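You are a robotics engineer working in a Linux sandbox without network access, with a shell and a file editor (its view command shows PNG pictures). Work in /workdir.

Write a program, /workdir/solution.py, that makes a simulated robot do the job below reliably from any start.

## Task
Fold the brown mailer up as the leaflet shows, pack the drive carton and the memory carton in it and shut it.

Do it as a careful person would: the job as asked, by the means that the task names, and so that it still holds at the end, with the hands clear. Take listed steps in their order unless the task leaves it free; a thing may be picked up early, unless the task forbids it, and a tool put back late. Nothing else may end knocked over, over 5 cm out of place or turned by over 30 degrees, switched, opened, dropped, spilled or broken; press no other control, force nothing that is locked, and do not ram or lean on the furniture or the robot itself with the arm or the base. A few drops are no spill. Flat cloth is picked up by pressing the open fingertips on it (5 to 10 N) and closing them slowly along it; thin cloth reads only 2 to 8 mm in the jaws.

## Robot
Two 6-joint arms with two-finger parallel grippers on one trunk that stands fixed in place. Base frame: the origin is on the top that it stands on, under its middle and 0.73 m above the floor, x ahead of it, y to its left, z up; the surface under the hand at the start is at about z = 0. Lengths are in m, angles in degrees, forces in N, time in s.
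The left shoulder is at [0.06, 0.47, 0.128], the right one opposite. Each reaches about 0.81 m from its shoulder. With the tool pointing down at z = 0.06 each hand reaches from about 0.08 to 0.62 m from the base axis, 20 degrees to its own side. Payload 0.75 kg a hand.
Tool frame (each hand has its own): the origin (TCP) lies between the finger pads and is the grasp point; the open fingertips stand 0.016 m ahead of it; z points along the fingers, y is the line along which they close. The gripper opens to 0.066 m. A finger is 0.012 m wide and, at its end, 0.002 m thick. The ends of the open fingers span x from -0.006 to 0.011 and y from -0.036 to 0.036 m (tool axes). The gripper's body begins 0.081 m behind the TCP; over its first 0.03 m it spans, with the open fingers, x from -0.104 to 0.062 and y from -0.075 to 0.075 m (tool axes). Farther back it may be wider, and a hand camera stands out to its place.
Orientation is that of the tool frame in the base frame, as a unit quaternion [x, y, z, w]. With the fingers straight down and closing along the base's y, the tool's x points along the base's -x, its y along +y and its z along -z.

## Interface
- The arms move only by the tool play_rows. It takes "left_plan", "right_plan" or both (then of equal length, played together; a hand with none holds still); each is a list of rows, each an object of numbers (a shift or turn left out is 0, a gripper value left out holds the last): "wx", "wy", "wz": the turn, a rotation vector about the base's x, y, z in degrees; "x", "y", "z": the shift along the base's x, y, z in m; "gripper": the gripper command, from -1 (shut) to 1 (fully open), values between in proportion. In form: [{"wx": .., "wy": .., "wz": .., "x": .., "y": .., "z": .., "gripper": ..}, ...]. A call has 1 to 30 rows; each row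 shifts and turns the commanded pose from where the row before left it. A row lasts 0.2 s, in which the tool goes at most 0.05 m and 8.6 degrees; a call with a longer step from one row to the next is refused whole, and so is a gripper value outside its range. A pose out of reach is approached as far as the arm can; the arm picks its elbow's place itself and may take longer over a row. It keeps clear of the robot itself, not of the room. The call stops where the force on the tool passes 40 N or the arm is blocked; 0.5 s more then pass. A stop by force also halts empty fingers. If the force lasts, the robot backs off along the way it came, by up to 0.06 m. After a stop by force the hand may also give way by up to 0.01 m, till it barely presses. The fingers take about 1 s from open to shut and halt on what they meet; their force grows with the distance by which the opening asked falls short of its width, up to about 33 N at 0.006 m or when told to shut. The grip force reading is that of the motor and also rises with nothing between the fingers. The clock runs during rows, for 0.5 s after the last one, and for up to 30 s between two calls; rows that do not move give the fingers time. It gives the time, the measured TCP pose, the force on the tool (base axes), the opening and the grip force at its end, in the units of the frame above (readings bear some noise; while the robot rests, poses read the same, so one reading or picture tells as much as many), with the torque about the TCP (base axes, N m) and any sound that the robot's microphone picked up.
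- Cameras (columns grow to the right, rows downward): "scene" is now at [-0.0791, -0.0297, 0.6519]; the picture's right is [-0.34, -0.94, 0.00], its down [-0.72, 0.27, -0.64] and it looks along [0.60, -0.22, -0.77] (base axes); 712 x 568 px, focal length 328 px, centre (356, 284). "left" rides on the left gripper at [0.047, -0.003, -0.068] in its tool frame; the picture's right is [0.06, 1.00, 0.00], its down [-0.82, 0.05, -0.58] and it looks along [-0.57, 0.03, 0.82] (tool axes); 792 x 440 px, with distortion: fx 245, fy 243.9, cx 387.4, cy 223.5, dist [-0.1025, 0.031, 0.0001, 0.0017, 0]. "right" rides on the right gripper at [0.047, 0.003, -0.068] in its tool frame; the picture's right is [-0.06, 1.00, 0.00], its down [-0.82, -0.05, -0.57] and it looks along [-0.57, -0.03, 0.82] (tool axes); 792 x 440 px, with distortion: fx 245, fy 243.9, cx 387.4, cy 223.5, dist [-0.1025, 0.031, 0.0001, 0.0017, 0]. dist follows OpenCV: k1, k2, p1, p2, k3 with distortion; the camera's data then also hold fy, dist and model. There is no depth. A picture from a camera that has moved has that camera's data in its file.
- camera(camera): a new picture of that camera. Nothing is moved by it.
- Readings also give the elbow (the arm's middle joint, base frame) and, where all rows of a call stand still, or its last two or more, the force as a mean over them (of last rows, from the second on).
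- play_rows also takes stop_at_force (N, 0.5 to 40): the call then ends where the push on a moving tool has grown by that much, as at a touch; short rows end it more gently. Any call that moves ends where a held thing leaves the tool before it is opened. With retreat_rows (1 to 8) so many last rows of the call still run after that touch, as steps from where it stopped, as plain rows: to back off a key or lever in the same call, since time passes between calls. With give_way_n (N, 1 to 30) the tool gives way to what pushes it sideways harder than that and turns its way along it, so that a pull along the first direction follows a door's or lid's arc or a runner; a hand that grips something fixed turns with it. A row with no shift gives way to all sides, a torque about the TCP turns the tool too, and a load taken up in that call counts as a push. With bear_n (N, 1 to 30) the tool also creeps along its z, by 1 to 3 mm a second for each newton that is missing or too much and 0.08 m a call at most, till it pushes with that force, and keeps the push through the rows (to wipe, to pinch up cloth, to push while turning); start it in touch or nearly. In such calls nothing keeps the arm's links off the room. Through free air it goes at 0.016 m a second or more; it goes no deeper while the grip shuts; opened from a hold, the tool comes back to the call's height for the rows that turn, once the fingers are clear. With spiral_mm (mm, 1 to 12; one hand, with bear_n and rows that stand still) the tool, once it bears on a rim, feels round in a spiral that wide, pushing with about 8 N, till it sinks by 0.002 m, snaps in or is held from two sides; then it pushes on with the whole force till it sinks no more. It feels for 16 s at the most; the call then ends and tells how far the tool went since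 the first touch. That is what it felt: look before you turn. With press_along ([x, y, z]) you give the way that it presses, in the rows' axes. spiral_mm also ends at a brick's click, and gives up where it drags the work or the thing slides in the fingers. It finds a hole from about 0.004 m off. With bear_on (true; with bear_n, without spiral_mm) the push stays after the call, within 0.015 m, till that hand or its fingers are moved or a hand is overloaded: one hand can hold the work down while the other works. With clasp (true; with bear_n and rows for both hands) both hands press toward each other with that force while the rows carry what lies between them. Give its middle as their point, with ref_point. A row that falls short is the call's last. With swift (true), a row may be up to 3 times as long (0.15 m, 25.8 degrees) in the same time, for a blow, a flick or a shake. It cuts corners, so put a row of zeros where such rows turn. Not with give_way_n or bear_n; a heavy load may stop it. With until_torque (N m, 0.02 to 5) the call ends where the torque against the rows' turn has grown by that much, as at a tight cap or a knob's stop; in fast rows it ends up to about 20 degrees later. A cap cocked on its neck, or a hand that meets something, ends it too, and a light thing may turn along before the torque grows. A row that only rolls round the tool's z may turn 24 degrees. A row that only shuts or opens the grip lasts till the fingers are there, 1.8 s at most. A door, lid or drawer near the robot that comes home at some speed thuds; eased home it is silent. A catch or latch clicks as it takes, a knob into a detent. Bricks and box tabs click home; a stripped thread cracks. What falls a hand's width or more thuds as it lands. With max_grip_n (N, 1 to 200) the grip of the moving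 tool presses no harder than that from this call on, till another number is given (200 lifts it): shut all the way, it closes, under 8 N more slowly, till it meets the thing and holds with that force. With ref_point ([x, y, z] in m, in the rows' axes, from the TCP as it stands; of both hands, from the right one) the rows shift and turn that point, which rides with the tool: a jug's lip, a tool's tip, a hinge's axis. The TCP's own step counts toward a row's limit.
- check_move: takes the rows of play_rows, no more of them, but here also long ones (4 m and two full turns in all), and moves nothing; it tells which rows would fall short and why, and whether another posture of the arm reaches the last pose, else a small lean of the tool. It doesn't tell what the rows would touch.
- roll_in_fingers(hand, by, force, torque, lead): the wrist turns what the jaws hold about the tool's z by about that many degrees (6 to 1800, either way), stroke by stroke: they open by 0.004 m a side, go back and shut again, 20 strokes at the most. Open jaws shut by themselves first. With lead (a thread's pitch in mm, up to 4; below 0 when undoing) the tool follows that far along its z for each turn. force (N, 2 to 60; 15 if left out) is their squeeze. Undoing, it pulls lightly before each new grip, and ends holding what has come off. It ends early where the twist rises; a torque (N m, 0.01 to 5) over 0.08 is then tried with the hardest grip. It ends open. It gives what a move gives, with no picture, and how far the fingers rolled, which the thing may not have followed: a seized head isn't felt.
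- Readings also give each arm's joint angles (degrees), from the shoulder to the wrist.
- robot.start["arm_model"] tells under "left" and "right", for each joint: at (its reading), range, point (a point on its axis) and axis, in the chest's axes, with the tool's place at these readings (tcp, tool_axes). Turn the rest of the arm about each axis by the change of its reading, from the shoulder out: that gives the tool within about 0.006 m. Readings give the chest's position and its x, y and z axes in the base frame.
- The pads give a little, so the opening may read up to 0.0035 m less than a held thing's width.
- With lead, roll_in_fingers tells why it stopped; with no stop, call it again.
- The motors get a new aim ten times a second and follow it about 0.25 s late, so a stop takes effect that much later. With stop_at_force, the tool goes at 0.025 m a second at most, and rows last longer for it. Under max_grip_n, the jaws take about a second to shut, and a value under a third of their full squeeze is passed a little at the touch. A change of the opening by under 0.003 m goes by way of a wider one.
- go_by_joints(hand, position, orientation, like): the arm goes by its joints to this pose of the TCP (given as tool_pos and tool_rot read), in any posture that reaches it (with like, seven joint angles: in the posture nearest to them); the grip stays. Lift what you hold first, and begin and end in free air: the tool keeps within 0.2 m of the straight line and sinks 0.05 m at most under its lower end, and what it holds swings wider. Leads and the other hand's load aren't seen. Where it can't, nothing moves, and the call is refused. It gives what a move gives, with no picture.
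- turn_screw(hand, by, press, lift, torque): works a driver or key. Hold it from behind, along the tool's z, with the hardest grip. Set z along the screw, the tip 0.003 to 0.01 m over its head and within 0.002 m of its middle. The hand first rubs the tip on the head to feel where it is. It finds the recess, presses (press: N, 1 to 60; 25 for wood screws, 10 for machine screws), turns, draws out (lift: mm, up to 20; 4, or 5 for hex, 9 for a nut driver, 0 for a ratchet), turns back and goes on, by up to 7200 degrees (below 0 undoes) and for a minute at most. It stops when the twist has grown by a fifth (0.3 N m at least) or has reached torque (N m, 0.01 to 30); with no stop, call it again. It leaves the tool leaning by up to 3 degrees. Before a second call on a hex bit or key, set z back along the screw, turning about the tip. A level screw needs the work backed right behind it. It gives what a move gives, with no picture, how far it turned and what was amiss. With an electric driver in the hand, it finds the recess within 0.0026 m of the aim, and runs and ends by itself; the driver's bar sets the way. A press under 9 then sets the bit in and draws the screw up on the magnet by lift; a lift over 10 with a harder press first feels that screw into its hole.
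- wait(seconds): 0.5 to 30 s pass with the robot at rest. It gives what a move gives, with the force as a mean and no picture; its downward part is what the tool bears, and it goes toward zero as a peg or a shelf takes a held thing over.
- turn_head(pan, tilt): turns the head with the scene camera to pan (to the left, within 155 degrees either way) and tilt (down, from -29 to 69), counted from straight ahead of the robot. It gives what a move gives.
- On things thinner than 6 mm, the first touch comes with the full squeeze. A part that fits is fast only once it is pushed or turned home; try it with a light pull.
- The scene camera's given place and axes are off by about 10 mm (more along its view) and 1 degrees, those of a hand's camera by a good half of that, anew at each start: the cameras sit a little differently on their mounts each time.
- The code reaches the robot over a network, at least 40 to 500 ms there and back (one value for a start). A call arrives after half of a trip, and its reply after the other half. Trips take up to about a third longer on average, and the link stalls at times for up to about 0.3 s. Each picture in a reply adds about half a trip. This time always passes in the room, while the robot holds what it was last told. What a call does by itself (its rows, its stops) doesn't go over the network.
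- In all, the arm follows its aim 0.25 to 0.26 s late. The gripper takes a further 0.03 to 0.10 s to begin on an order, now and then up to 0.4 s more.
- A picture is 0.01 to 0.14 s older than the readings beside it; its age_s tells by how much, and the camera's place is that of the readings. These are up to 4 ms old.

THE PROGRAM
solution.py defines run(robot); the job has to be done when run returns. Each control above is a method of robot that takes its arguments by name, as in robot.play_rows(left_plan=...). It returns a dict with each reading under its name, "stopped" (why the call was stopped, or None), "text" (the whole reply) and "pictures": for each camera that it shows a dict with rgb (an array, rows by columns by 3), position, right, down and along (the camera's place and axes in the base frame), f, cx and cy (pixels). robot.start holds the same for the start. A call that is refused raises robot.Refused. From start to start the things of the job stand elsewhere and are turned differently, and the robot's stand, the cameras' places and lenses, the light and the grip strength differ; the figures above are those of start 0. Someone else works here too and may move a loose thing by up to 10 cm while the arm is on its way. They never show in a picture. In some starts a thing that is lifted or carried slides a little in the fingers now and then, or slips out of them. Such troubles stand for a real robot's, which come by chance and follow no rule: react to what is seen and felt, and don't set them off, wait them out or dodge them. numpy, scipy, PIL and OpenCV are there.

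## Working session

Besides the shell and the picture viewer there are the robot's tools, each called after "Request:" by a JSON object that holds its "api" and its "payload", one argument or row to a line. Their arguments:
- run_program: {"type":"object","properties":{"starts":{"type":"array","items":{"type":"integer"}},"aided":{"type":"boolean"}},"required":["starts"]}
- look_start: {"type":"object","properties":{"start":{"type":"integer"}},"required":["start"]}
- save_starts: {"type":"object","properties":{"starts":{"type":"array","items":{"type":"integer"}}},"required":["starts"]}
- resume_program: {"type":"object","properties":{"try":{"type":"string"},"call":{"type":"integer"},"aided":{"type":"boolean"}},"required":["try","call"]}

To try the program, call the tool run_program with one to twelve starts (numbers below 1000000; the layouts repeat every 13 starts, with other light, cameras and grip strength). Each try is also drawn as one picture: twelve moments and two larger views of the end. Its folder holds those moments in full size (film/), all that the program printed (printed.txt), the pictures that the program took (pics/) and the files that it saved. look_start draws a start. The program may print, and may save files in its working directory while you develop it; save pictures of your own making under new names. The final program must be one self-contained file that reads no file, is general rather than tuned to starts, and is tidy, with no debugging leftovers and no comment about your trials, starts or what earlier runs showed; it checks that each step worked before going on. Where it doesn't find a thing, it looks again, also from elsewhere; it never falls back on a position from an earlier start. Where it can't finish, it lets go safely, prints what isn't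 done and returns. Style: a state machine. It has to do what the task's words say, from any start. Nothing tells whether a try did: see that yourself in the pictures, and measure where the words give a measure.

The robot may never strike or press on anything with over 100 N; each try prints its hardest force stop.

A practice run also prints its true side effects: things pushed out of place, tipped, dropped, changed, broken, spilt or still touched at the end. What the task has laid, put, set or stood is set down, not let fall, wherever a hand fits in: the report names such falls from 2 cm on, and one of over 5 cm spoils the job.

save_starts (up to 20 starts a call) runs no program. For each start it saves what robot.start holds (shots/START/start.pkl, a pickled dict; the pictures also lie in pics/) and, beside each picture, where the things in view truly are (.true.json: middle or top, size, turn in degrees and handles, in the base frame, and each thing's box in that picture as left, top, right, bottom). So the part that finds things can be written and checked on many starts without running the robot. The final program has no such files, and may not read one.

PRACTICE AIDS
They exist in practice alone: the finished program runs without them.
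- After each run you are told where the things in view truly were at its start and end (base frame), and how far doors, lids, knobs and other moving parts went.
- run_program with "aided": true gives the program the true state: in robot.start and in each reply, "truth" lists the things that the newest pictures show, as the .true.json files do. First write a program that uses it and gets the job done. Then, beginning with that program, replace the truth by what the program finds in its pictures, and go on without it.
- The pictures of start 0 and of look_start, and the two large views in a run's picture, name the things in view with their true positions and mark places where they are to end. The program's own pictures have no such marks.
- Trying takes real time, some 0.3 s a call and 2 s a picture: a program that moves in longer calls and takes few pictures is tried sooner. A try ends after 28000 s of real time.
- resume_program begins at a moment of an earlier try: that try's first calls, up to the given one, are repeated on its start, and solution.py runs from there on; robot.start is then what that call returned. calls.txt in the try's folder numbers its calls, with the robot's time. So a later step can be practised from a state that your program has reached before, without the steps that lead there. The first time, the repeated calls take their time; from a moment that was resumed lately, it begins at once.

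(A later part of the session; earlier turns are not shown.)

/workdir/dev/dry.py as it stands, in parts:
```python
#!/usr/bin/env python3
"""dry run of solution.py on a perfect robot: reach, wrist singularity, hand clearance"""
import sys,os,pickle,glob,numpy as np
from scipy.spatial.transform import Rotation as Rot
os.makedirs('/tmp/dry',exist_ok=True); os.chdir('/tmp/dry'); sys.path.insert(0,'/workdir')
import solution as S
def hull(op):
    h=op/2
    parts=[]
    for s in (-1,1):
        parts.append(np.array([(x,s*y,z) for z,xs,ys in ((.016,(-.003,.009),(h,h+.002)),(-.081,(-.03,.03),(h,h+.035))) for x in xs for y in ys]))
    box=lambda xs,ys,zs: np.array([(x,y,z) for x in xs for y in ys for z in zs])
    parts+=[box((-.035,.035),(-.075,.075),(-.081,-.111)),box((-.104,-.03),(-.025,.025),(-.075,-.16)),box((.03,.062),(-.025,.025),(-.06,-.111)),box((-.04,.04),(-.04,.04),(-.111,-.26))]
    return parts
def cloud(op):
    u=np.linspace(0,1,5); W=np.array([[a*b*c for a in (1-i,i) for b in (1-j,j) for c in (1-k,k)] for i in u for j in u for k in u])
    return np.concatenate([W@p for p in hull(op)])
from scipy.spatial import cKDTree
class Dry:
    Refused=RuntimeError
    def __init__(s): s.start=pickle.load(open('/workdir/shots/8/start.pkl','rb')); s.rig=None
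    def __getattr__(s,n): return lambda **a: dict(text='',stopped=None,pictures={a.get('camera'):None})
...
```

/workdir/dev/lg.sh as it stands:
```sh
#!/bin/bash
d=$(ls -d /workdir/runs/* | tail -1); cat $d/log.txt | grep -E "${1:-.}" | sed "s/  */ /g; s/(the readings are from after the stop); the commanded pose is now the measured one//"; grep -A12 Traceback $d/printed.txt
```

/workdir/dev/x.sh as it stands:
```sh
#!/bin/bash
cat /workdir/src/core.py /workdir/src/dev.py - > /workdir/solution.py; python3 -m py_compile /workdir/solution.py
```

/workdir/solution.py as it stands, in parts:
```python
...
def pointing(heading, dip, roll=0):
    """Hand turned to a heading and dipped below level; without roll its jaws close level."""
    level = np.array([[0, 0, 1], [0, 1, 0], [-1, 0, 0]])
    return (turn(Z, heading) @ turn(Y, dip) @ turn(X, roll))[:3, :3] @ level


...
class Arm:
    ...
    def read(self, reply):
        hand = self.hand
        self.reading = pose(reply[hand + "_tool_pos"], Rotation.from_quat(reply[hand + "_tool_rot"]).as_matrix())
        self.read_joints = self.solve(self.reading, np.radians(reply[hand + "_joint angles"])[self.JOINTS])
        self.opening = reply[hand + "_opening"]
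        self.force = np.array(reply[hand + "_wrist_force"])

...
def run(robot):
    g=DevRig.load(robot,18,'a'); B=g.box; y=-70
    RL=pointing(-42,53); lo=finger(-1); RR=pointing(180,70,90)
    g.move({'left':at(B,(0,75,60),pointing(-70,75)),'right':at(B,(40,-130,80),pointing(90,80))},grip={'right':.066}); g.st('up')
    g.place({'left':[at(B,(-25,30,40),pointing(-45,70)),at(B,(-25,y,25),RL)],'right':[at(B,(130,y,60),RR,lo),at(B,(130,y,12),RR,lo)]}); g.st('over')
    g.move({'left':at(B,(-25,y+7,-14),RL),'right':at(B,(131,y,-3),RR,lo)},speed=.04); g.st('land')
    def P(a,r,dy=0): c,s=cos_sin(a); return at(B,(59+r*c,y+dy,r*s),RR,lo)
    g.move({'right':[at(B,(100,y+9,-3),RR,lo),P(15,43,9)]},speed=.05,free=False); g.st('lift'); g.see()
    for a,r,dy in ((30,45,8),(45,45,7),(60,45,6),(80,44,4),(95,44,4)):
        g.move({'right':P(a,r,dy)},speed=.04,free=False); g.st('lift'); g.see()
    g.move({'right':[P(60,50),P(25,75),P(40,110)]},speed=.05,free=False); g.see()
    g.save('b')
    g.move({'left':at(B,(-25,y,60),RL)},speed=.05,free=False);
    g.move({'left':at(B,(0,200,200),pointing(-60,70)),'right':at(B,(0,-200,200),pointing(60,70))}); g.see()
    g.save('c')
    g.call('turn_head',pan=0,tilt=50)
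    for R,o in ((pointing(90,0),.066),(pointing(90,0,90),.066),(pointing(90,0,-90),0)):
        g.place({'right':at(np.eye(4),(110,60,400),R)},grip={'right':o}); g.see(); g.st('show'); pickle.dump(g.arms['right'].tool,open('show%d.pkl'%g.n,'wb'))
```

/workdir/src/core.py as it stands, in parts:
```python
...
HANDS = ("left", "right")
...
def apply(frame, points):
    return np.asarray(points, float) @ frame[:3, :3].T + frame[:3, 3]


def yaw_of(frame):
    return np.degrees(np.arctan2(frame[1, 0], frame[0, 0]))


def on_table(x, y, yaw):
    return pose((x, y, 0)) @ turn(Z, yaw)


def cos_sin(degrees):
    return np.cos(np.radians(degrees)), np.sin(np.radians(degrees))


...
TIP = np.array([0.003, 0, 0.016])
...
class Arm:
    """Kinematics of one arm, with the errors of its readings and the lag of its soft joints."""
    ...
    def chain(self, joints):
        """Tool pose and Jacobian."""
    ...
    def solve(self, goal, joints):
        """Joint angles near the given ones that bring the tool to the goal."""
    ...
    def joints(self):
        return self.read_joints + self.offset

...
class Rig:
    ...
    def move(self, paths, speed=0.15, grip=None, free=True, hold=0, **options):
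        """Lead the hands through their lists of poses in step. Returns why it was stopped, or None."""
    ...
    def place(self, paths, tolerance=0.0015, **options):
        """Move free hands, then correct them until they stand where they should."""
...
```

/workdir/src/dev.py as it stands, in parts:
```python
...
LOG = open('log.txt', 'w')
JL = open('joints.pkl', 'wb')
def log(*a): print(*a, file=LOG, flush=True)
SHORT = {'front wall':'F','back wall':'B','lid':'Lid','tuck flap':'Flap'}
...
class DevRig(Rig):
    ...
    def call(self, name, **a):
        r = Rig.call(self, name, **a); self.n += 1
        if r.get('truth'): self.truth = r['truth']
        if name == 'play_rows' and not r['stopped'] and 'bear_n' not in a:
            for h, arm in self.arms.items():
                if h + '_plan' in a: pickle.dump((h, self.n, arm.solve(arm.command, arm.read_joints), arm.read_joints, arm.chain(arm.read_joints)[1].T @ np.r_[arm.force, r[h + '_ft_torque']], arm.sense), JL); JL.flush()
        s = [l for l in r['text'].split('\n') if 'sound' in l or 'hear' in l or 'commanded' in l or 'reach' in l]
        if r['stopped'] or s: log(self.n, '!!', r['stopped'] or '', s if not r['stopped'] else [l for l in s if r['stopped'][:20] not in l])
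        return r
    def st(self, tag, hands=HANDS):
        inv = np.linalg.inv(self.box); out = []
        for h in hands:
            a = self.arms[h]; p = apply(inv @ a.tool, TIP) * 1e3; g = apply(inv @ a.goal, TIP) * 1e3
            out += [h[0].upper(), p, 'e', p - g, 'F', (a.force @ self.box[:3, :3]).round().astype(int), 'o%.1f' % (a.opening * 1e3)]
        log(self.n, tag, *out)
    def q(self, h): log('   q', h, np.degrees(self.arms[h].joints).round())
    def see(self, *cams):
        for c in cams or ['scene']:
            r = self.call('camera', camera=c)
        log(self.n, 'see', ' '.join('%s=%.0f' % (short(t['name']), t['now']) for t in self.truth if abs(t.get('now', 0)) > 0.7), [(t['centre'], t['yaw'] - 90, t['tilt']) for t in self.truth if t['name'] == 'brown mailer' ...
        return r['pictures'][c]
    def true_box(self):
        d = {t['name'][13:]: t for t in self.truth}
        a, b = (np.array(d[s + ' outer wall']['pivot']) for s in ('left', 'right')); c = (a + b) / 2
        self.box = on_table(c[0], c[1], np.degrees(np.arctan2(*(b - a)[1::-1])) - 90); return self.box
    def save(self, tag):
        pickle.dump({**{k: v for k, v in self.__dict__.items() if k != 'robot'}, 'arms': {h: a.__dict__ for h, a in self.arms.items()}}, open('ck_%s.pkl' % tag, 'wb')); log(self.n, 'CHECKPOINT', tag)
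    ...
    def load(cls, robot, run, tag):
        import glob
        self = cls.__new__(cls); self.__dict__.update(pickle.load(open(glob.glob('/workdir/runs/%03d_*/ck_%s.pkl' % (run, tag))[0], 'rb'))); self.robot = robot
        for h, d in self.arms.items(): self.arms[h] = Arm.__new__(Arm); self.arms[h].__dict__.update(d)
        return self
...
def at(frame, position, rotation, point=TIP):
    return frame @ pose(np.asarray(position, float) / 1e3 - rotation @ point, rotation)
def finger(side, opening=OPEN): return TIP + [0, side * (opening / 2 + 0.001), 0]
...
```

```bash
cd /workdir; python3 - <<'E'
s=open('solution.py').read()
s=s.replace("(-25,y","(-35,y").replace(",(95,44,4)","").replace("for R,o in ((pointing(90,0),.066),(pointing(90,0,90),.066),(pointing(90,0,-90),0)):","for R,o in ((pointing(90,35),.066),(pointing(90,35,90),.066),(pointing(90,35,-60),0)):").replace("(110,60,400)","(110,50,380)")
open('solution.py','w').write(s)
E
dev/dry.py v | tail -12
```

```text
40 lift l [ 78  34  93 -47  30  74] r [ 49  47  55  15  92 -43]
41 lift l [ 78  34  93 -47  30  74] r [ 49  46  55  15  93 -43]
42 lift l [ 78  34  93 -47  30  74] r [ 49  44  57  15  93 -42]
43 WARN gap 16
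43 lift l [ 78  34  93 -47  30  74] r [ 50  42  59  15  92 -42]
44 WARN gap 5
44 lift l [ 78  34  93 -47  30  74] r [ 51  39  64  15  90 -41]
45 WARN gap 9
49 show l [ 48 -15 111   4  65 -12] r [ 82   0  75   9  51 -10]
50 show l [ 48 -15 111   4  65 -12] r [81  0 76  9 50 79]
51 show l [ 48 -15 111   4  65 -12] r [ 82   0  76   8  50 -70]
```

Request:
{"api": "resume_program", "payload": {
  "try": "runs/018_start8",
  "call": 36,
  "aided": true
}}

```text
start 8: the program ran to its end; ended at 93 s after 40 calls; force stops 1, the hardest at 40 N; side effects: none; picture: runs/021_start8/film.png
truly, at the start (base frame, m): brown mailer middle [0.331, 0.002, 0.002], turned 82.0 degrees; drive carton middle [0.315, -0.391, 0.013], turned 81.0 degrees; brown mailer inside top [0.327, 0.003, 0.003], turned 82.0 degrees; memory carton middle [0.216, -0.375, 0.013], turned 81.0 degrees; order tray middle [0.266, -0.383, 0.006], turned 81.0 degrees; brown mailer right inner wall middle [0.357, 0.2, 0.002], turned to 0.0 degrees (shut 90.0, open 0.0); brown mailer left inner wall middle [0.304, -0.195, 0.002], turned to 0.0 degrees (shut 90.0, open 0.0); brown mailer left wall top middle [0.309, -0.161, 0.002], turned to 0.0 degrees (shut 90.0, open 0.0); brown mailer right wall top middle [0.353, 0.166, 0.002], turned to 0.0 degrees (shut 90.0, open 0.0); brown mailer left outer wall middle [0.313, -0.127, 0.002], turned to -0.0 degrees (shut 90.0, open 0.0); brown mailer right outer wall middle [0.348, 0.131, 0.002], turned to -0.0 degrees (shut 90.0, open 0.0); brown mailer left front ear middle [0.403, -0.13, 0.002], turned to -0.0 degrees (shut 90.0, open 0.0); brown mailer right front ear middle [0.435, 0.11, 0.002], turned to -0.0 degrees (shut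 90.0, open 0.0); brown mailer right back ear middle [0.259, 0.134, 0.002], turned to 0.0 degrees (shut 90.0, open 0.0); brown mailer left back ear middle [0.226, -0.106, 0.002], turned to 0.0 degrees (shut 90.0, open 0.0)
truly, at the end (base frame, m): brown mailer middle [0.282, -0.002, 0.002], turned 90.0 degrees; drive carton middle [0.315, -0.391, 0.013], turned 81.0 degrees; brown mailer inside top [0.278, -0.002, 0.003], turned 90.0 degrees; memory carton middle [0.216, -0.375, 0.013], turned 81.0 degrees; brown mailer right inner wall middle [0.282, 0.197, 0.002], turned to 0.0 degrees (shut 90.0, open 0.0); brown mailer right wall top middle [0.282, 0.163, 0.002], turned to -0.0 degrees (shut 90.0, open 0.0); brown mailer right outer wall middle [0.282, 0.128, 0.002], turned to 0.1 degrees (shut 90.0, open 0.0); brown mailer right back ear middle [0.193, 0.119, 0.002], turned to 0.3 degrees (shut 90.0, open 0.0); brown mailer right front ear middle [0.371, 0.119, 0.002], turned to 0.0 degrees (shut 90.0, open 0.0); brown mailer right lid wing middle [0.102, 0.108, 0.002], turned to 0.2 degrees (shut 90.0, open 0.0); brown mailer back wall middle [0.191, -0.002, 0.002], turned to 0.0 degrees (shut 90.0, open 0.0); brown mailer front wall middle [0.372, -0.002, 0.002], turned to 0.4 degrees (shut 90.0, open 0.0); brown mailer lid middle [0.102, -0.002, 0.002], turned to -0.0 degrees (shut 90.0, open 0.0); brown mailer tuck flap middle [0.017, -0.002, 0.002], turned to 0.0 degrees (shut 90.0, open 0.0); brown mailer left back ear middle [0.193, -0.123, 0.002], turned to 0.2 degrees (shut 90.0, open 0.0); mailer leaflet middle [-0.172, 0.01, 0.133], turned 93.0 degrees
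truly, parts that move: brown mailer right inner wall turns from 90 (shut) to 0 (open) degrees: 0 at the start, 0 to 0 on the way, 0 at the end; brown mailer left inner wall turns from 90 (shut) to 0 (open) degrees: 0 at the start, 0 to 0 on the way, -0 at the end; brown mailer left wall top turns from 90 (shut) to 0 (open) degrees: 0 at the start, 0 to 0 on the way, -0 at the end; brown mailer right wall top turns from 90 (shut) to 0 (open) degrees: 0 at the start, 0 to 0 on the way, -0 at the end; brown mailer left outer wall turns from 90 (shut) to 0 (open) degrees: -0 at the start, -0 to 0.4 on the way, 0.4 at the end; brown mailer right outer wall turns from 90 (shut) to 0 (open) degrees: -0 at the start, -0 to 0.2 on the way, 0.1 at the end; brown mailer left front ear turns from 90 (shut) to 0 (open) degrees: -0 at the start, -0 to -0 on the way, 0 at the end; brown mailer right front ear turns from 90 (shut) to 0 (open) degrees: -0 at the start, -0 to -0 on the way, 0 at the end
```

```bash
cd /workdir; dev/lg.sh; dev/m.py - 3 0.9 s0~6:200,180,520,420 s-3~:160,100,560,400
```

```text
37 up L [ 3. 75.4 63.3] e [3. 0.4 3.3] F [-6 12 0] o0.1 R [ 42.2 -131.5 82.2] e [ 2.2 -1.5 2.2] F [-12 -12 -4] o65.9
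42 over L [-35.2 -70.3 25.2] e [-0.2 -0.3 0.2] F [ 2 -18 -4] o0.1 R [ 99. -69.4 25.4] e [0.9 0.6 1.8] F [13 13 -3] o65.9
43 land L [-32.9 -69.7 9.5] e [ 2.1 -6.7 23.5] F [-2 1 20] o0.1 R [ 97.3 -70.1 13.9] e [-1.8 -0.1 5.3] F [7 6 7] o65.9
44 !! stopped in row 5 (right hand): the force on the tool passed its limit at 40 N  []
44 lift L [-34.8 -71.2 10.1] e [ 0.2 -8.2 24.1] F [ 1 -2 0] o0.1 R [ 90. -70.5 13.7] e [0. 0. 0.] F [-18 -19 -3] o65.9
45 see [([0.282, -0.002, 0.002], 0.0, 0)]
46 lift L [-34.7 -71.1 10.1] e [ 0.3 -8.1 24.1] F [ 0 -2 1] o0.1 R [ 65.4 -58.8 39.4] e [-0.6 3.2 5.3] F [14 16 -4] o65.9
47 see [([0.282, -0.002, 0.002], 0.0, 0)]
48 lift L [-34.7 -71.1 10.1] e [ 0.3 -8.1 24.1] F [ 0 -1 1] o0.1 R [ 58.9 -60.7 48.4] e [0.1 2.3 4.9] F [20 22 -1] o65.9
49 see [([0.282, -0.002, 0.002], 0.0, 0)]
50 lift L [-34.7 -71.1 10.1] e [ 0.3 -8.1 24.1] F [ 0 -2 1] o0.1 R [ 49.3 -59.9 55.5] e [-0.2 4.1 4.9] F [20 23 1] o65.9
51 see [([0.282, -0.002, 0.002], 0.0, 0)]
52 lift L [-34.7 -71.1 10.1] e [ 0.3 -8.1 24.1] F [ 0 -2 1] o0.1 R [ 36. -61.6 60.2] e [1.3 4.4 5.2] F [18 22 1] o65.9
53 see [([0.282, -0.002, 0.002], 0.0, 0)]
55 see [([0.282, -0.002, 0.002], 0.0, 0)]
55 CHECKPOINT b
58 see [([0.282, -0.002, 0.002], 0.0, 0)]
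58 CHECKPOINT c
64 see [([0.282, -0.002, 0.002], 0.0, 0)]
64 show L [ -8.1 194.1 213.6] e [-8.1 -5.9 13.6] F [ 0 -1 -6] o0.1 R [-171.3 48.4 380.4] e [ 0.2 -0.4 0.4] F [ -3 -1 -10] o65.9
70 see [([0.282, -0.002, 0.002], 0.0, 0)]
70 show L [ -8. 193.6 215.2] e [-8. -6.4 15.2] F [ 1 -2 -3] o0.1 R [-172.2 48.3 382.8] e [-0.7 -0.4 2.8] F [ -2 -1 -11] o65.9
76 see [([0.282, -0.002, 0.002], 0.0, 0)]
76 show L [ -7.7 193.9 216.3] e [-7.7 -6.1 16.3] F [ 1 -2 -2] o0.1 R [-170.1 48.7 378.6] e [ 1.4 -0.1 -1.4] F [2 4 9] o0.0
(1080, 810)
```

View /workdir/pics/a.png

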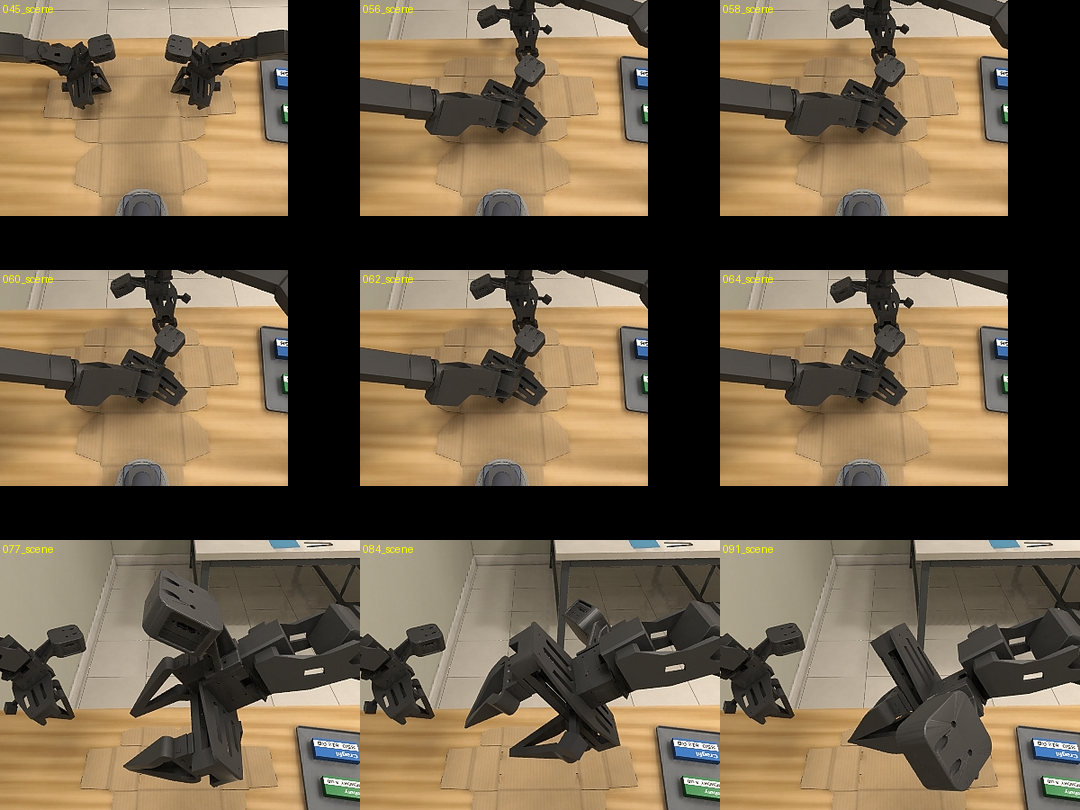

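```bash
cd /workdir; cat > dev/stiff.py <<'E'
import pickle,glob,sys,numpy as np
np.set_printoptions(precision=2,suppress=True,linewidth=200)
D=[]
for fn in glob.glob('/workdir/runs/*/joints.pkl'):
    f=open(fn,'rb')
    try:
        while 1: D.append(pickle.load(f))
    except EOFError: pass
for h in ('left','right'):
    d=[x for x in D if x[0]==h]
    e=np.array([x[2]-x[3] for x in d]); t=np.array([x[4] for x in d])
    print(h,len(d))
    for j in range(6):
        A=np.c_[e[:,j],np.ones(len(e))]; c=np.linalg.lstsq(A,t[:,j],rcond=None)[0]
        print(j,'k,b',c,'res',(t[:,j]-A@c).std().round(2),'tau range',t[:,j].min().round(2),t[:,j].max().round(2),'err deg',np.degrees([e[:,j].min(),e[:,j].max()]))
E
python3 dev/stiff.py; cat > /tmp/p.py <<'E'
import sys,glob,json,pickle,numpy as np,cv2
sys.path.insert(0,'/workdir')
run='/workdir/runs/021_start8'
out=[]
for pic,n in (('077',64),('084',70),('091',76)):
    im=cv2.imread(run+'/pics/%s_scene.png'%pic); T=pickle.load(open(run+'/show%d.pkl'%n,'rb'))
    fs=sorted(glob.glob(run+'/pics/*scene.json')); c=json.load(open(fs[-1])); 
    if pic=='077': print(c)
    im=cv2.resize(im[110:400,270:520],None,fx=2.5,fy=2.5,interpolation=cv2.INTER_CUBIC); im=np.clip(im*1.6,0,255).astype(np.uint8)
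    out.append(im)
cv2.imwrite('/workdir/pics/a.png',np.hstack(out[:2]))
E
python3 /tmp/p.py
```

```text
left 9
0 k,b [-113.26   -0.45] res 0.71 tau range -0.96 1.89 err deg [-0.62 -0.03]
1 k,b [-177.11   -0.49] res 2.32 tau range -10.72 4.64 err deg [-1.65  2.08]
2 k,b [7.95 0.66] res 3.44 tau range -6.28 4.38 err deg [-1.26  4.41]
3 k,b [-2.7   0.06] res 0.38 tau range -0.78 0.5 err deg [-1.81  2.07]
4 k,b [1.92 0.2 ] res 1.46 tau range -2.42 2.46 err deg [-2.38  0.57]
5 k,b [-3.07 -0.05] res 0.07 tau range -0.11 0.12 err deg [-1.87 -0.06]
right 26
0 k,b [-25.57  -0.2 ] res 1.03 tau range -2.02 2.13 err deg [-0.46  1.07]
1 k,b [-8.28 -0.24] res 2.36 tau range -3.92 4.75 err deg [-3.29  1.15]
2 k,b [-31.29  -0.67] res 5.1 tau range -7.65 7.49 err deg [-2.01  4.04]
3 k,b [-0.47  0.02] res 0.21 tau range -0.36 0.46 err deg [-2.19  2.85]
4 k,b [12.81 -0.92] res 3.63 tau range -6.43 5.75 err deg [-3.36  1.33]
5 k,b [ 0.8  -0.01] res 0.04 tau range -0.13 0.06 err deg [-2.06  2.33]
{'position': [-0.0734, 0.0001, 0.6524], 'right': [0.0015, -1.0, 0.0], 'down': [-0.7671, -0.0012, -0.6415], 'along': [0.6415, 0.001, -0.7671], 'f': 322.4, 'cx': 356.0, 'cy': 284.0, 'age_s': 0.046}
```

View /workdir/pics/a.png

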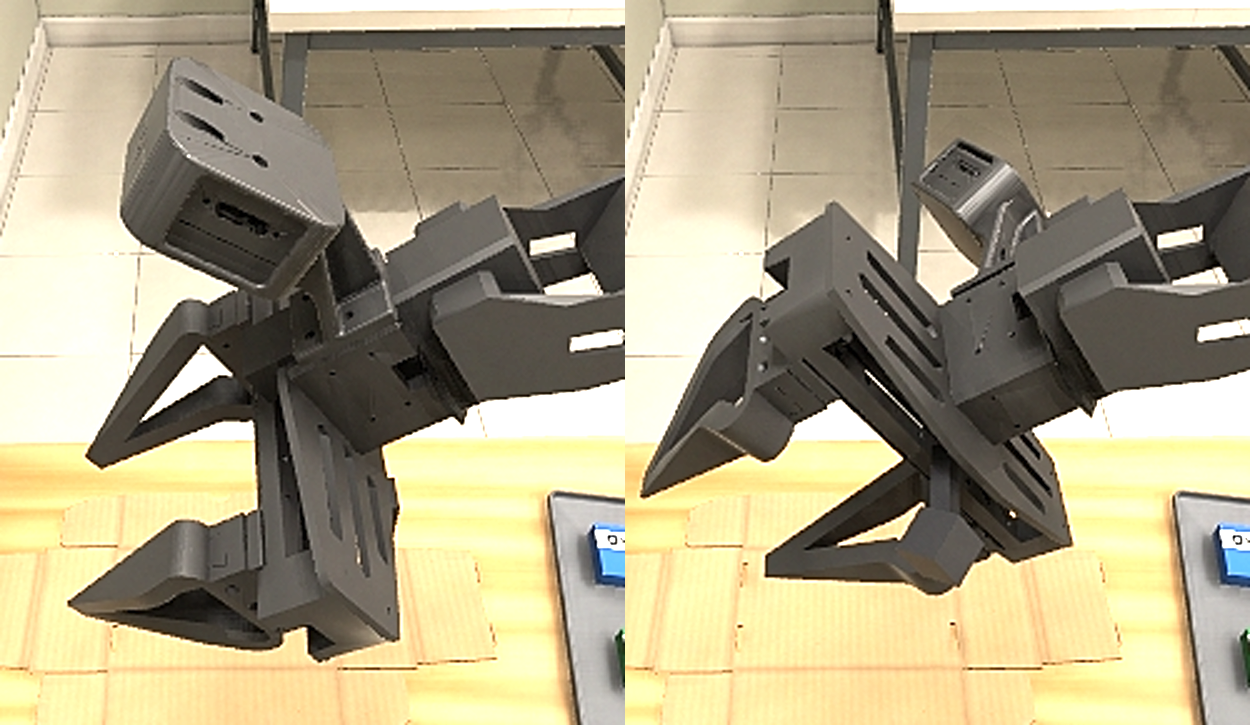

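```bash
cd /workdir; cat > /tmp/p.py <<'E'
import sys,glob,json,pickle,numpy as np,cv2
from scipy.optimize import least_squares
run='/workdir/runs/021_start8'
c=json.load(open(sorted(glob.glob(run+'/pics/*scene.json'))[-1])); R=np.array([c['right'],c['down'],c['along']]); C=np.array(c['position'])
T=[pickle.load(open(run+'/show%d.pkl'%n,'rb')) for n in (64,70)]
def pr(k,p,d):
    P=np.atleast_2d(p)@T[k][:3,:3].T+T[k][:3,3]; q=(P-C-d)@R.T; return ((q[:,:2]/q[:,2:]*c['f']+[356,284])-[270,110])*2.5+[625*k,0]
obs=[(0,(-.002,.034,.016),(88,458)),(0,(.008,.034,.016),(101,467)),(0,(.003,-.034,.016),(70,603)),(1,(.005,-.034,.016),(642,495)),(1,(.003,.034,.016),(766,567))]
for sg in (1,-1):
    s=least_squares(lambda d:np.concatenate([pr(k,np.array(p)*[1,sg,1],d)[0]-u for k,p,u in obs]),np.zeros(3)); print(sg,s.x,s.fun.round())
    if sg==1 or s.cost<best.cost: best=s; SG=sg
d=best.x
def onplane(k,u,ax,val):
    f=lambda v:pr(k,np.insert(v,ax,val),d)[0]-u
    return (np.insert(least_squares(f,np.zeros(2)).x,ax,val)*1e3).round()
print('inner face far finger',onplane(0,(178,310),1,SG*.033),onplane(0,(240,420),1,SG*.033),onplane(0,(200,300),1,SG*.033))
print('near finger inner edge',onplane(0,(180,522),1,-SG*.033),onplane(0,(205,520),1,-SG*.033))
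print('v2 near finger inner',onplane(1,(770,462),1,-SG*.033),onplane(1,(792,425),1,-SG*.033))
print('v2 far finger',onplane(1,(920,460),1,SG*.033),onplane(1,(900,582),1,SG*.033))
for x in (-.02,0,.02): print('outer ridge',x,onplane(0,(272,648),0,x),onplane(1,(745,297),0,x),onplane(1,(700,370),0,x))
for x in (-.02,0,.02): print('rail corner',x,onplane(0,(398,640),0,x),onplane(1,(832,203),0,x),onplane(1,(765,265),0,x))
print('cam',onplane(1,(930,590),1,0),onplane(1,(918,180),1,0),onplane(1,(965,138),1,0))
E
python3 /tmp/p.py
```

```text
1 [-587968.54072627 -171620.08854953  871272.00296026] [ -5.  60. -18.  51.  13. -85.  66.  23. -58. -49.]
-1 [ 0.0066703  -0.00300516 -0.00110852] [-4. -1. -1.  2.  5.  5.  3. -3. -3. -2.]
inner face far finger [-45. -33. -66.] [ 15. -33. -52.] [-45. -33. -75.]
near finger inner edge [-19.  33. -49.] [-16.  33. -57.]
v2 near finger inner [ 17.  33. -43.] [  5.  33. -52.]
v2 far finger [-17. -33. -63.] [ 34. -33. -51.]
outer ridge -0.02 [-20.  85. -82.] [-20.  69. -59.] [-20.  52. -25.]
outer ridge 0 [  0.  74. -70.] [  0.  81. -71.] [  0.  66. -40.]
outer ridge 0.02 [ 20.  63. -58.] [ 20.  93. -84.] [ 20.  80. -56.]
rail corner -0.02 [ -20.   92. -116.] [ -20.   81. -102.] [-20.  75. -72.]
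rail corner 0 [   0.   82. -108.] [   0.   92. -110.] [  0.  86. -83.]
rail corner 0.02 [  20.   72. -101.] [  20.  103. -118.] [ 20.  98. -94.]
cam [ 61.   0. -80.] [-144.    0.  -92.] [-154.    0. -117.]
```

```bash
cd /workdir
python3 - <<'E'
s=open('dev/dry.py').read()
s=s.replace("((.016,(-.003,.009),(h,h+.002)),(-.081,(-.03,.03),(h,h+.035)))","((.016,(-.003,.009),(h,h+.002)),(-.06,(-.028,.028),(h,h+.034)))")
s=s.replace("box((-.035,.035),(-.075,.075),(-.081,-.111)),box((-.104,-.03),(-.025,.025),(-.075,-.16)),box((.03,.062),(-.025,.025),(-.06,-.111))","box((-.02,.02),(-.075,.075),(-.072,-.108)),box((-.125,-.07),(-.023,.023),(-.08,-.135)),box((.03,.062),(-.012,.012),(-.06,-.09))").replace("box((-.04,.04),(-.04,.04),(-.111,-.26))","box((-.035,.035),(-.035,.035),(-.108,-.26))")
open('dev/dry.py','w').write(s)
s=open('src/dev.py').read()
s=s.replace("""        if name == 'play_rows' and not r['stopped'] and 'bear_n' not in a:
            for h, arm in self.arms.items():
                if h + '_plan' in a: pickle.dump((h, self.n, arm.solve(arm.command, arm.read_joints), arm.read_joints, arm.chain(arm.read_joints)[1].T @ np.r_[arm.force, r[h + '_ft_torque']], arm.sense), JL); JL.flush()
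""","").replace("JL = open('joints.pkl', 'wb')\n","")
s=s.replace("""[(t['centre'], t['yaw'] - 90, t['tilt']) for t in self.truth if t['name'] == 'brown mailer'])""","""*['box %d %d %d y%d t%d' % (*np.round(np.array(t['centre']) * 1e3), t['yaw'] - 90, t['tilt']) for t in self.truth if t['name'] == 'brown mailer'])""")
s+='''
def drag_to(g, x, y, yaw):
    g.see(); B = g.true_box()
    def both(B, z): return {'left': at(B, (0, 75, z), pointing(-80 - yaw_of(B) * .7, 66)), 'right': at(B, (0, -75, z), pointing(80 - yaw_of(B) * .7, 66))}
    for i in range(6):
        d = np.array([x - B[0, 3], y - B[1, 3], yaw - yaw_of(B)])
        if np.all(np.abs(d) < [.008, .008, 3]): break
        G = on_table(*(np.array([B[0, 3], B[1, 3], yaw_of(B)]) + 1.25 * d))
        g.place(both(B, 25), tolerance=.004, grip={'left': 0, 'right': 0}); g.move(both(B, -2), speed=.04); g.move(both(G, -2), speed=.05, free=False); g.move(both(G, 25), speed=.05, free=False); g.see(); B = g.true_box()
    return B
'''
open('src/dev.py','w').write(s)
E
dev/x.sh <<'E'
def run(robot):
    g=DevRig.load(robot,18,'a'); drag_to(g,.25,0,-20); B=g.box
    if not hasattr(robot,'start') or not g.truth or type(robot).__name__=='Dry': B=g.box=on_table(.25,0,-20)
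    g.save('a'); y=-50
    RL=pointing(-30,52); lo=finger(-1); RR=pointing(180,72,90)
    g.move({'left':at(B,(0,75,60),pointing(-40,70)),'right':at(B,(40,-130,80),pointing(90,80))},grip={'right':.066}); g.st('up')
    g.place({'left':[at(B,(-25,30,40),pointing(-30,65)),at(B,(-25,y,25),RL)],'right':[at(B,(130,y,60),RR,lo),at(B,(130,y,12),RR,lo)]}); g.st('over')
    g.move({'left':at(B,(-25,y+5,-14),RL),'right':at(B,(131,y,-3),RR,lo)},speed=.04); g.st('land')
    def P(a,r,dy=0): c,s=cos_sin(a); return at(B,(59+r*c,y+dy,r*s),RR,lo)
    g.move({'right':[at(B,(100,y+3,-3),RR,lo),P(15,43,3)]},speed=.05,free=False); g.st('lift'); g.see()
    for a,r,dy in ((30,45,3),(45,45,3),(60,45,3),(75,44,2)):
        g.move({'right':P(a,r,dy)},speed=.04,free=False); g.st('lift'); g.see()
    g.move({'right':[P(50,55),P(25,80),P(40,110)]},speed=.05,free=False); g.see()
    g.save('b')
E
dev/dry.py v | tail -14
```

```text
63 WARN left body low 10
63 land l [ 81  28 106 -57  22  80] r [ 48  35  79  17  73 -28]
64 WARN gap 6
64 lift l [ 81  28 106 -57  22  80] r [ 52  33  81  18  73 -25]
65 WARN gap 2
65 lift l [ 81  28 106 -57  22  80] r [ 52  32  80  18  74 -24]
66 WARN gap 3
66 lift l [ 81  28 106 -57  22  80] r [ 53  31  80  18  75 -23]
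67 WARN gap 2
67 lift l [ 81  28 106 -57  22  80] r [ 54  30  81  18  76 -22]
68 WARN gap 2
68 lift l [ 81  28 106 -57  22  80] r [ 55  29  82  18  75 -20]
69 WARN gap 1
```

```bash
cd /workdir; cat > dev/opt.py <<'E'
"""helpers to choose hand orientations offline"""
import sys,os,pickle,itertools,numpy as np
os.makedirs('/tmp/dry',exist_ok=True); os.chdir('/tmp/dry')
exec(open('/workdir/src/core.py').read()); exec(open('/workdir/src/dev.py').read())
src=open('/workdir/dev/dry.py').read(); exec(src[src.index('def hull'):src.index('class Dry')])
ST=pickle.load(open('/workdir/shots/8/start.pkl','rb')); ARM={h:Arm(h,ST) for h in HANDS}
def ik(h,T):
    a=ARM[h]; p=T[:3,3]; best=None
    for q6 in (0,-100,100):
        q0=a.read_joints.copy(); q0[5]=np.radians(q6); q0[3]=0; q0[4]=1; q0[2]=1.4; q0[1]=.3
        q=a.solve(T,q0); F=a.chain(q)[0]; e=np.linalg.norm(F[:3,3]-p)+np.linalg.norm(F[:3,:3]-T[:3,:3])*.1
        if best is None or e<best[1]-1e-4: best=(np.degrees(q),e)
        if e<1e-3: break
    return best
def ok(h,T):
    q,e=ik(h,T); return e<1e-3 and q[4]>18 and abs(q[3])<110 and abs(q[5])<160 and q[2]>35, q.round().astype(int)
def gap(Ta,oa,others):
    t=cKDTree(apply(Ta,cloud(oa))); return min(t.query(apply(T,cloud(o)))[0].min() for T,o in others)
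def low(T,o): return apply(T,cloud(o))[250:,2].min()
def search(h,B,p,others,op=0,point=TIP,heads=range(-180,180,15),dips=range(45,91,10),rolls=range(-90,91,30),n=8):
    out=[]
    for hd,d,r in itertools.product(heads,dips,rolls):
        T=at(B,p,pointing(hd,d,r),point); g=gap(T,op,others); 
        if g>.015 and low(T,op)>.02: out.append((g,hd,d,r,T))
    out.sort(key=lambda x:-x[0]); k=0
    for g,hd,d,r,T in out:
        o,q=ok(h,T)
        if o:
            print('gap %.0f low %.0f'%(g*1e3,low(T,op)*1e3),(hd,d,r),q); k+=1
            if k>=n: break
E
cat > /tmp/o.py <<'E'
exec(open('/workdir/dev/opt.py').read())
B=on_table(.25,0,-20); y=-50; lo=finger(-1); RR=pointing(180,72,90)
def P(a,r,dy=0): c,s=cos_sin(a); return at(B,(59+r*c,y+dy,r*s),RR,lo)
for x in (-25,15):
    print(x); search('left',B,(x,y,5),[(P(a,r),.066) for a,r in ((0,60),(40,55),(75,50))],heads=range(-120,30,15))
E
python3 /tmp/o.py
```

```text
-25
gap 25 low 35 (-30, 55, 30) [ 80  27 102 -41  26  34]
gap 23 low 35 (-30, 55, -60) [ 80  26 103 -41  26 124]
gap 22 low 35 (15, 55, 60) [ 87  39  79 -40  63  41]
gap 22 low 35 (-15, 55, -60) [ 83  29  97 -45  37 141]
gap 19 low 34 (0, 55, 90) [ 86  34  89 -43  50   2]
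gap 18 low 35 (0, 55, 60) [ 86  34  88 -43  51  32]
gap 18 low 35 (0, 55, -60) [ 86  33  90 -43  50 152]
gap 17 low 35 (-15, 55, 30) [ 84  30  96 -44  38  50]
15
```

```bash
cd /workdir; sed -i 's/RL=pointing(-30,52)/RL=pointing(-30,55,30)/' solution.py; dev/dry.py | tail -5
```

```text
59 WARN gap 1
60 WARN gap 1
61 WARN gap 3
62 WARN gap 3
```

Request:
{"api": "resume_program", "payload": {
  "try": "runs/018_start8",
  "call": 36,
  "aided": true
}}

```text
start 8: the program ran to its end; ended at 96 s after 51 calls; force stops 0; side effects: mailer is still touched; picture: runs/022_start8/film.png
truly, at the start (base frame, m): brown mailer middle [0.331, 0.002, 0.002], turned 82.0 degrees; drive carton middle [0.315, -0.391, 0.013], turned 81.0 degrees; brown mailer inside top [0.327, 0.003, 0.003], turned 82.0 degrees; memory carton middle [0.216, -0.375, 0.013], turned 81.0 degrees; order tray middle [0.266, -0.383, 0.006], turned 81.0 degrees; brown mailer right inner wall middle [0.357, 0.2, 0.002], turned to 0.0 degrees (shut 90.0, open 0.0); brown mailer left inner wall middle [0.304, -0.195, 0.002], turned to 0.0 degrees (shut 90.0, open 0.0); brown mailer left wall top middle [0.309, -0.161, 0.002], turned to 0.0 degrees (shut 90.0, open 0.0); brown mailer right wall top middle [0.353, 0.166, 0.002], turned to 0.0 degrees (shut 90.0, open 0.0); brown mailer left outer wall middle [0.313, -0.127, 0.002], turned to -0.0 degrees (shut 90.0, open 0.0); brown mailer right outer wall middle [0.348, 0.131, 0.002], turned to -0.0 degrees (shut 90.0, open 0.0); brown mailer left front ear middle [0.403, -0.13, 0.002], turned to -0.0 degrees (shut 90.0, open 0.0); brown mailer right front ear middle [0.435, 0.11, 0.002], turned to -0.0 degrees (shut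 90.0, open 0.0); brown mailer right back ear middle [0.259, 0.134, 0.002], turned to 0.0 degrees (shut 90.0, open 0.0); brown mailer left back ear middle [0.226, -0.106, 0.002], turned to 0.0 degrees (shut 90.0, open 0.0)
truly, at the end (base frame, m): brown mailer middle [0.256, -0.007, 0.002], turned 73.0 degrees; drive carton middle [0.315, -0.391, 0.013], turned 81.0 degrees; brown mailer inside top [0.253, -0.006, 0.003], turned 73.0 degrees; memory carton middle [0.216, -0.375, 0.013], turned 81.0 degrees; brown mailer back wall middle [0.17, 0.019, 0.002], turned to 0.0 degrees (shut 90.0, open 0.0); brown mailer left outer wall middle [0.219, -0.132, 0.002], turned to 0.0 degrees (shut 90.0, open 0.0); brown mailer left back ear middle [0.136, -0.098, 0.002], turned to 0.3 degrees (shut 90.0, open 0.0); brown mailer front wall middle [0.343, -0.033, 0.002], turned to 0.1 degrees (shut 90.0, open 0.0); brown mailer left wall top middle [0.21, -0.165, 0.002], turned to 0.0 degrees (shut 90.0, open 0.0); brown mailer left front ear middle [0.307, -0.149, 0.002], turned to 0.0 degrees (shut 90.0, open 0.0); brown mailer lid middle [0.084, 0.044, 0.002], turned to -0.0 degrees (shut 90.0, open 0.0); brown mailer left inner wall middle [0.2, -0.198, 0.002], turned to 0.0 degrees (shut 90.0, open 0.0); brown mailer left lid wing middle [0.052, -0.062, 0.002], turned to 0.3 degrees (shut 90.0, open 0.0); brown mailer right back ear middle [0.205, 0.134, 0.002], turned to 0.4 degrees (shut 90.0, open 0.0); brown mailer right outer wall middle [0.293, 0.117, 0.002], turned to 0.3 degrees (shut 90.0, open 0.0); brown mailer right front ear middle [0.376, 0.083, 0.002], turned to 0.1 degrees (shut 90.0, open 0.0)
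truly, parts that move: brown mailer right inner wall turns from 90 (shut) to 0 (open) degrees: 0 at the start, 0 to 0 on the way, -0 at the end; brown mailer left inner wall turns from 90 (shut) to 0 (open) degrees: 0 at the start, 0 to 0 on the way, 0 at the end; brown mailer left wall top turns from 90 (shut) to 0 (open) degrees: 0 at the start, 0 to 0 on the way, 0 at the end; brown mailer right wall top turns from 90 (shut) to 0 (open) degrees: 0 at the start, -0.1 to 0 on the way, -0.1 at the end; brown mailer left outer wall turns from 90 (shut) to 0 (open) degrees: -0 at the start, -0 to 0.1 on the way, 0 at the end; brown mailer right outer wall turns from 90 (shut) to 0 (open) degrees: -0 at the start, -0 to 0.3 on the way, 0.3 at the end; brown mailer left front ear turns from 90 (shut) to 0 (open) degrees: -0 at the start, -0 to -0 on the way, 0 at the end; brown mailer right front ear turns from 90 (shut) to 0 (open) degrees: -0 at the start, -0 to 0.1 on the way, 0.1 at the end
```

```bash
cd /workdir; dev/lg.sh
```

```text
37 see box 283 3 2 y1 t0
42 see box 265 -5 2 y-8 t0
48 see box 261 -5 2 y-11 t0
53 see box 258 -3 2 y-13 t0
58 see box 256 -3 2 y-14 t0
63 see box 253 -1 2 y-15 t0
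68 see box 253 0 2 y-16 t0
68 CHECKPOINT a
69 up L [ 0.2 72.1 61.4] e [ 0.2 -2.9 1.4] F [ 1 1 -9] o0.1 R [ 40.7 -130.2 80.5] e [ 0.7 -0.2 0.5] F [-1 -2 -9] o66.0
74 over L [-25.2 -51.4 24.8] e [-0.2 -1.4 -0.2] F [-4 10 1] o0.1 R [ 97.7 -48.4 23.5] e [-0. 1.6 0.9] F [-1 -3 -9] o66.0
75 land L [-22.2 -52. 8.9] e [ 2.8 -7. 22.9] F [-6 -1 26] o0.1 R [ 98.5 -49.8 13.5] e [-0.1 0.2 5.9] F [3 6 4] o66.0
76 lift L [-22.9 -53.1 9.1] e [ 2.1 -8.1 23.1] F [-5 -1 22] o0.1 R [ 93.8 -52.2 22.3] e [25.6 -5.2 0.7] F [ 11 -4 -10] o66.0
77 see F=12 box 256 -7 2 y-17 t0
78 lift L [-22.9 -53.1 9. ] e [ 2.1 -8.1 23. ] F [-4 -1 22] o0.1 R [ 67.7 -47.6 32.3] e [ 2. -0.6 -0.7] F [ -2 -3 -10] o66.0
79 see box 256 -7 2 y-17 t0
80 lift L [-22.9 -53.1 9. ] e [ 2.1 -8.1 23. ] F [-5 -1 21] o0.1 R [ 60.7 -47.3 42.5] e [ 2.2 -0.3 0.2] F [ 8 20 -3] o66.0
81 see box 256 -7 2 y-17 t0
82 lift L [-22.9 -53.1 9. ] e [ 2.1 -8.1 23. ] F [-5 -1 21] o0.1 R [ 50.8 -49.1 49.3] e [ 1.6 -2.1 -0.2] F [ 8 20 -2] o66.0
83 see box 256 -7 2 y-17 t0
84 lift L [-22.9 -53.1 9. ] e [ 2.1 -8.1 23. ] F [-5 0 20] o0.1 R [ 38.4 -49.7 53.6] e [ 0.3 -1.7 0.6] F [ 9 23 0] o66.0
85 see box 256 -7 2 y-17 t0
87 see box 256 -7 2 y-17 t0
87 CHECKPOINT b
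```

```bash
cd /workdir; 
dev/x.sh <<'E'
def run(robot):
    g=DevRig.load(robot,22,'a'); B=g.box; y=-50
    RL=pointing(-30,55,30); lo=finger(-1); RR=pointing(180,72,90)
    g.move({'left':at(B,(0,75,60),pointing(-40,70)),'right':at(B,(40,-130,80),pointing(90,80))},grip={'right':.066})
    g.place({'left':[at(B,(-25,30,40),pointing(-30,65)),at(B,(-25,y,25),RL)],'right':[at(B,(130,y,60),RR,lo),at(B,(130,y,12),RR,lo)]})
    g.move({'left':at(B,(-25,y+5,-14),RL),'right':at(B,(131,y,-3),RR,lo)},speed=.04); g.st('land'); g.see('right'); g.save('a')
    def P(a,r,dy=0): c,s=cos_sin(a); return at(B,(59+r*c,y+dy,r*s),RR,lo)
    def st(): log('tip',apply(np.linalg.inv(g.true_box())@g.arms['right'].tool,lo)*1e3,g.arms['right'].force@B[:3,:3],[t['now'] for t in g.truth if t['name'].endswith('front wall')])
    g.move({'right':[at(B,(100,y+3,-3),RR,lo)]},speed=.05,free=False); g.see('right','scene'); st()
    for a in (4,9,14,19,24,29,35):
        g.move({'right':P(a,43,3)},speed=.03,free=False); g.see('right','scene'); st()
E
```

```text
(no output)
```

Request:
{"api": "resume_program", "payload": {
  "try": "runs/022_start8",
  "call": 68,
  "aided": true
}}

```text
start 8: the program ran to its end; ended at 97 s after 32 calls; force stops 0; side effects: mailer is still touched; picture: runs/023_start8/film.png
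truly, at the start (base frame, m): brown mailer middle [0.331, 0.002, 0.002], turned 82.0 degrees; drive carton middle [0.315, -0.391, 0.013], turned 81.0 degrees; brown mailer inside top [0.327, 0.003, 0.003], turned 82.0 degrees; memory carton middle [0.216, -0.375, 0.013], turned 81.0 degrees; order tray middle [0.266, -0.383, 0.006], turned 81.0 degrees; brown mailer right inner wall middle [0.357, 0.2, 0.002], turned to 0.0 degrees (shut 90.0, open 0.0); brown mailer left inner wall middle [0.304, -0.195, 0.002], turned to 0.0 degrees (shut 90.0, open 0.0); brown mailer left wall top middle [0.309, -0.161, 0.002], turned to 0.0 degrees (shut 90.0, open 0.0); brown mailer right wall top middle [0.353, 0.166, 0.002], turned to 0.0 degrees (shut 90.0, open 0.0); brown mailer left outer wall middle [0.313, -0.127, 0.002], turned to -0.0 degrees (shut 90.0, open 0.0); brown mailer right outer wall middle [0.348, 0.131, 0.002], turned to -0.0 degrees (shut 90.0, open 0.0); brown mailer left front ear middle [0.403, -0.13, 0.002], turned to -0.0 degrees (shut 90.0, open 0.0); brown mailer right front ear middle [0.435, 0.11, 0.002], turned to -0.0 degrees (shut 90.0, open 0.0); brown mailer right back ear middle [0.259, 0.134, 0.002], turned to 0.0 degrees (shut 90.0, open 0.0); brown mailer left back ear middle [0.226, -0.106, 0.002], turned to 0.0 degrees (shut 90.0, open 0.0)
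truly, at the end (base frame, m): brown mailer middle [0.254, -0.007, 0.002], turned 73.0 degrees; drive carton middle [0.315, -0.391, 0.013], turned 81.0 degrees; brown mailer inside top [0.251, -0.006, 0.003], turned 73.0 degrees; memory carton middle [0.216, -0.375, 0.013], turned 81.0 degrees; brown mailer front wall middle [0.341, -0.034, 0.002], turned to 0.1 degrees (shut 90.0, open 0.0); brown mailer back wall middle [0.168, 0.02, 0.002], turned to 0.0 degrees (shut 90.0, open 0.0); brown mailer left outer wall middle [0.216, -0.131, 0.002], turned to 0.1 degrees (shut 90.0, open 0.0); brown mailer left back ear middle [0.133, -0.097, 0.002], turned to 0.3 degrees (shut 90.0, open 0.0); brown mailer left front ear middle [0.304, -0.149, 0.002], turned to 0.0 degrees (shut 90.0, open 0.0); brown mailer left wall top middle [0.206, -0.165, 0.002], turned to -0.0 degrees (shut 90.0, open 0.0); brown mailer lid middle [0.083, 0.046, 0.002], turned to 0.0 degrees (shut 90.0, open 0.0); brown mailer left inner wall middle [0.195, -0.197, 0.002], turned to -0.0 degrees (shut 90.0, open 0.0); brown mailer right front ear middle [0.375, 0.082, 0.002], turned to 0.1 degrees (shut 90.0, open 0.0); brown mailer left lid wing middle [0.05, -0.059, 0.002], turned to 0.3 degrees (shut 90.0, open 0.0); brown mailer right back ear middle [0.205, 0.135, 0.002], turned to 0.4 degrees (shut 90.0, open 0.0); brown mailer right outer wall middle [0.293, 0.117, 0.002], turned to 0.2 degrees (shut 90.0, open 0.0)
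truly, parts that move: brown mailer right inner wall turns from 90 (shut) to 0 (open) degrees: 0 at the start, 0 to 0 on the way, 0 at the end; brown mailer left inner wall turns from 90 (shut) to 0 (open) degrees: 0 at the start, 0 to 0 on the way, -0 at the end; brown mailer left wall top turns from 90 (shut) to 0 (open) degrees: 0 at the start, 0 to 0 on the way, -0 at the end; brown mailer right wall top turns from 90 (shut) to 0 (open) degrees: 0 at the start, 0 to 0 on the way, -0 at the end; brown mailer left outer wall turns from 90 (shut) to 0 (open) degrees: -0 at the start, -0 to 0.1 on the way, 0.1 at the end; brown mailer right outer wall turns from 90 (shut) to 0 (open) degrees: -0 at the start, -0 to 0.2 on the way, 0.2 at the end; brown mailer left front ear turns from 90 (shut) to 0 (open) degrees: -0 at the start, -0 to -0 on the way, 0 at the end; brown mailer right front ear turns from 90 (shut) to 0 (open) degrees: -0 at the start, -0 to 0.1 on the way, 0.1 at the end
```

```bash
cd /workdir; dev/lg.sh 'tip|land'; dev/m.py - 3 1.6 r-9~:420,110,680,290
```

```text
75 land L [-21.4 -52.3 8.8] e [ 3.6 -7.3 22.8] F [-3 -2 20] o0.1 R [ 96.4 -49.5 10.8] e [-2.3 0.6 3.3] F [ 1 6 10] o65.5
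tip [123.3 -43.2 0.2] [25.3 22.2 1.3] [0.2]
tip [122.3 -43.5 2.9] [ 8.7 -10.2 -8.1] [2.9]
tip [122.2 -43.7 4.4] [ 8.3 -7.5 -9.1] [4.1]
tip [122.4 -44.3 6. ] [ 11.2 -3.4 -10.7] [5.6]
tip [122.5 -43.5 9.7] [ 12.7 -3.7 -10.3] [8.9]
tip [121.8 -43.7 13.7] [13.4 -1.6 -9.6] [12.5]
tip [104.5 -39. 17.4] [ 2. 6.2 -6. ] [0.1]
tip [ 93.8 -35.8 22.2] [ 6.7 15.9 -5.2] [0.1]
(1248, 864)
```

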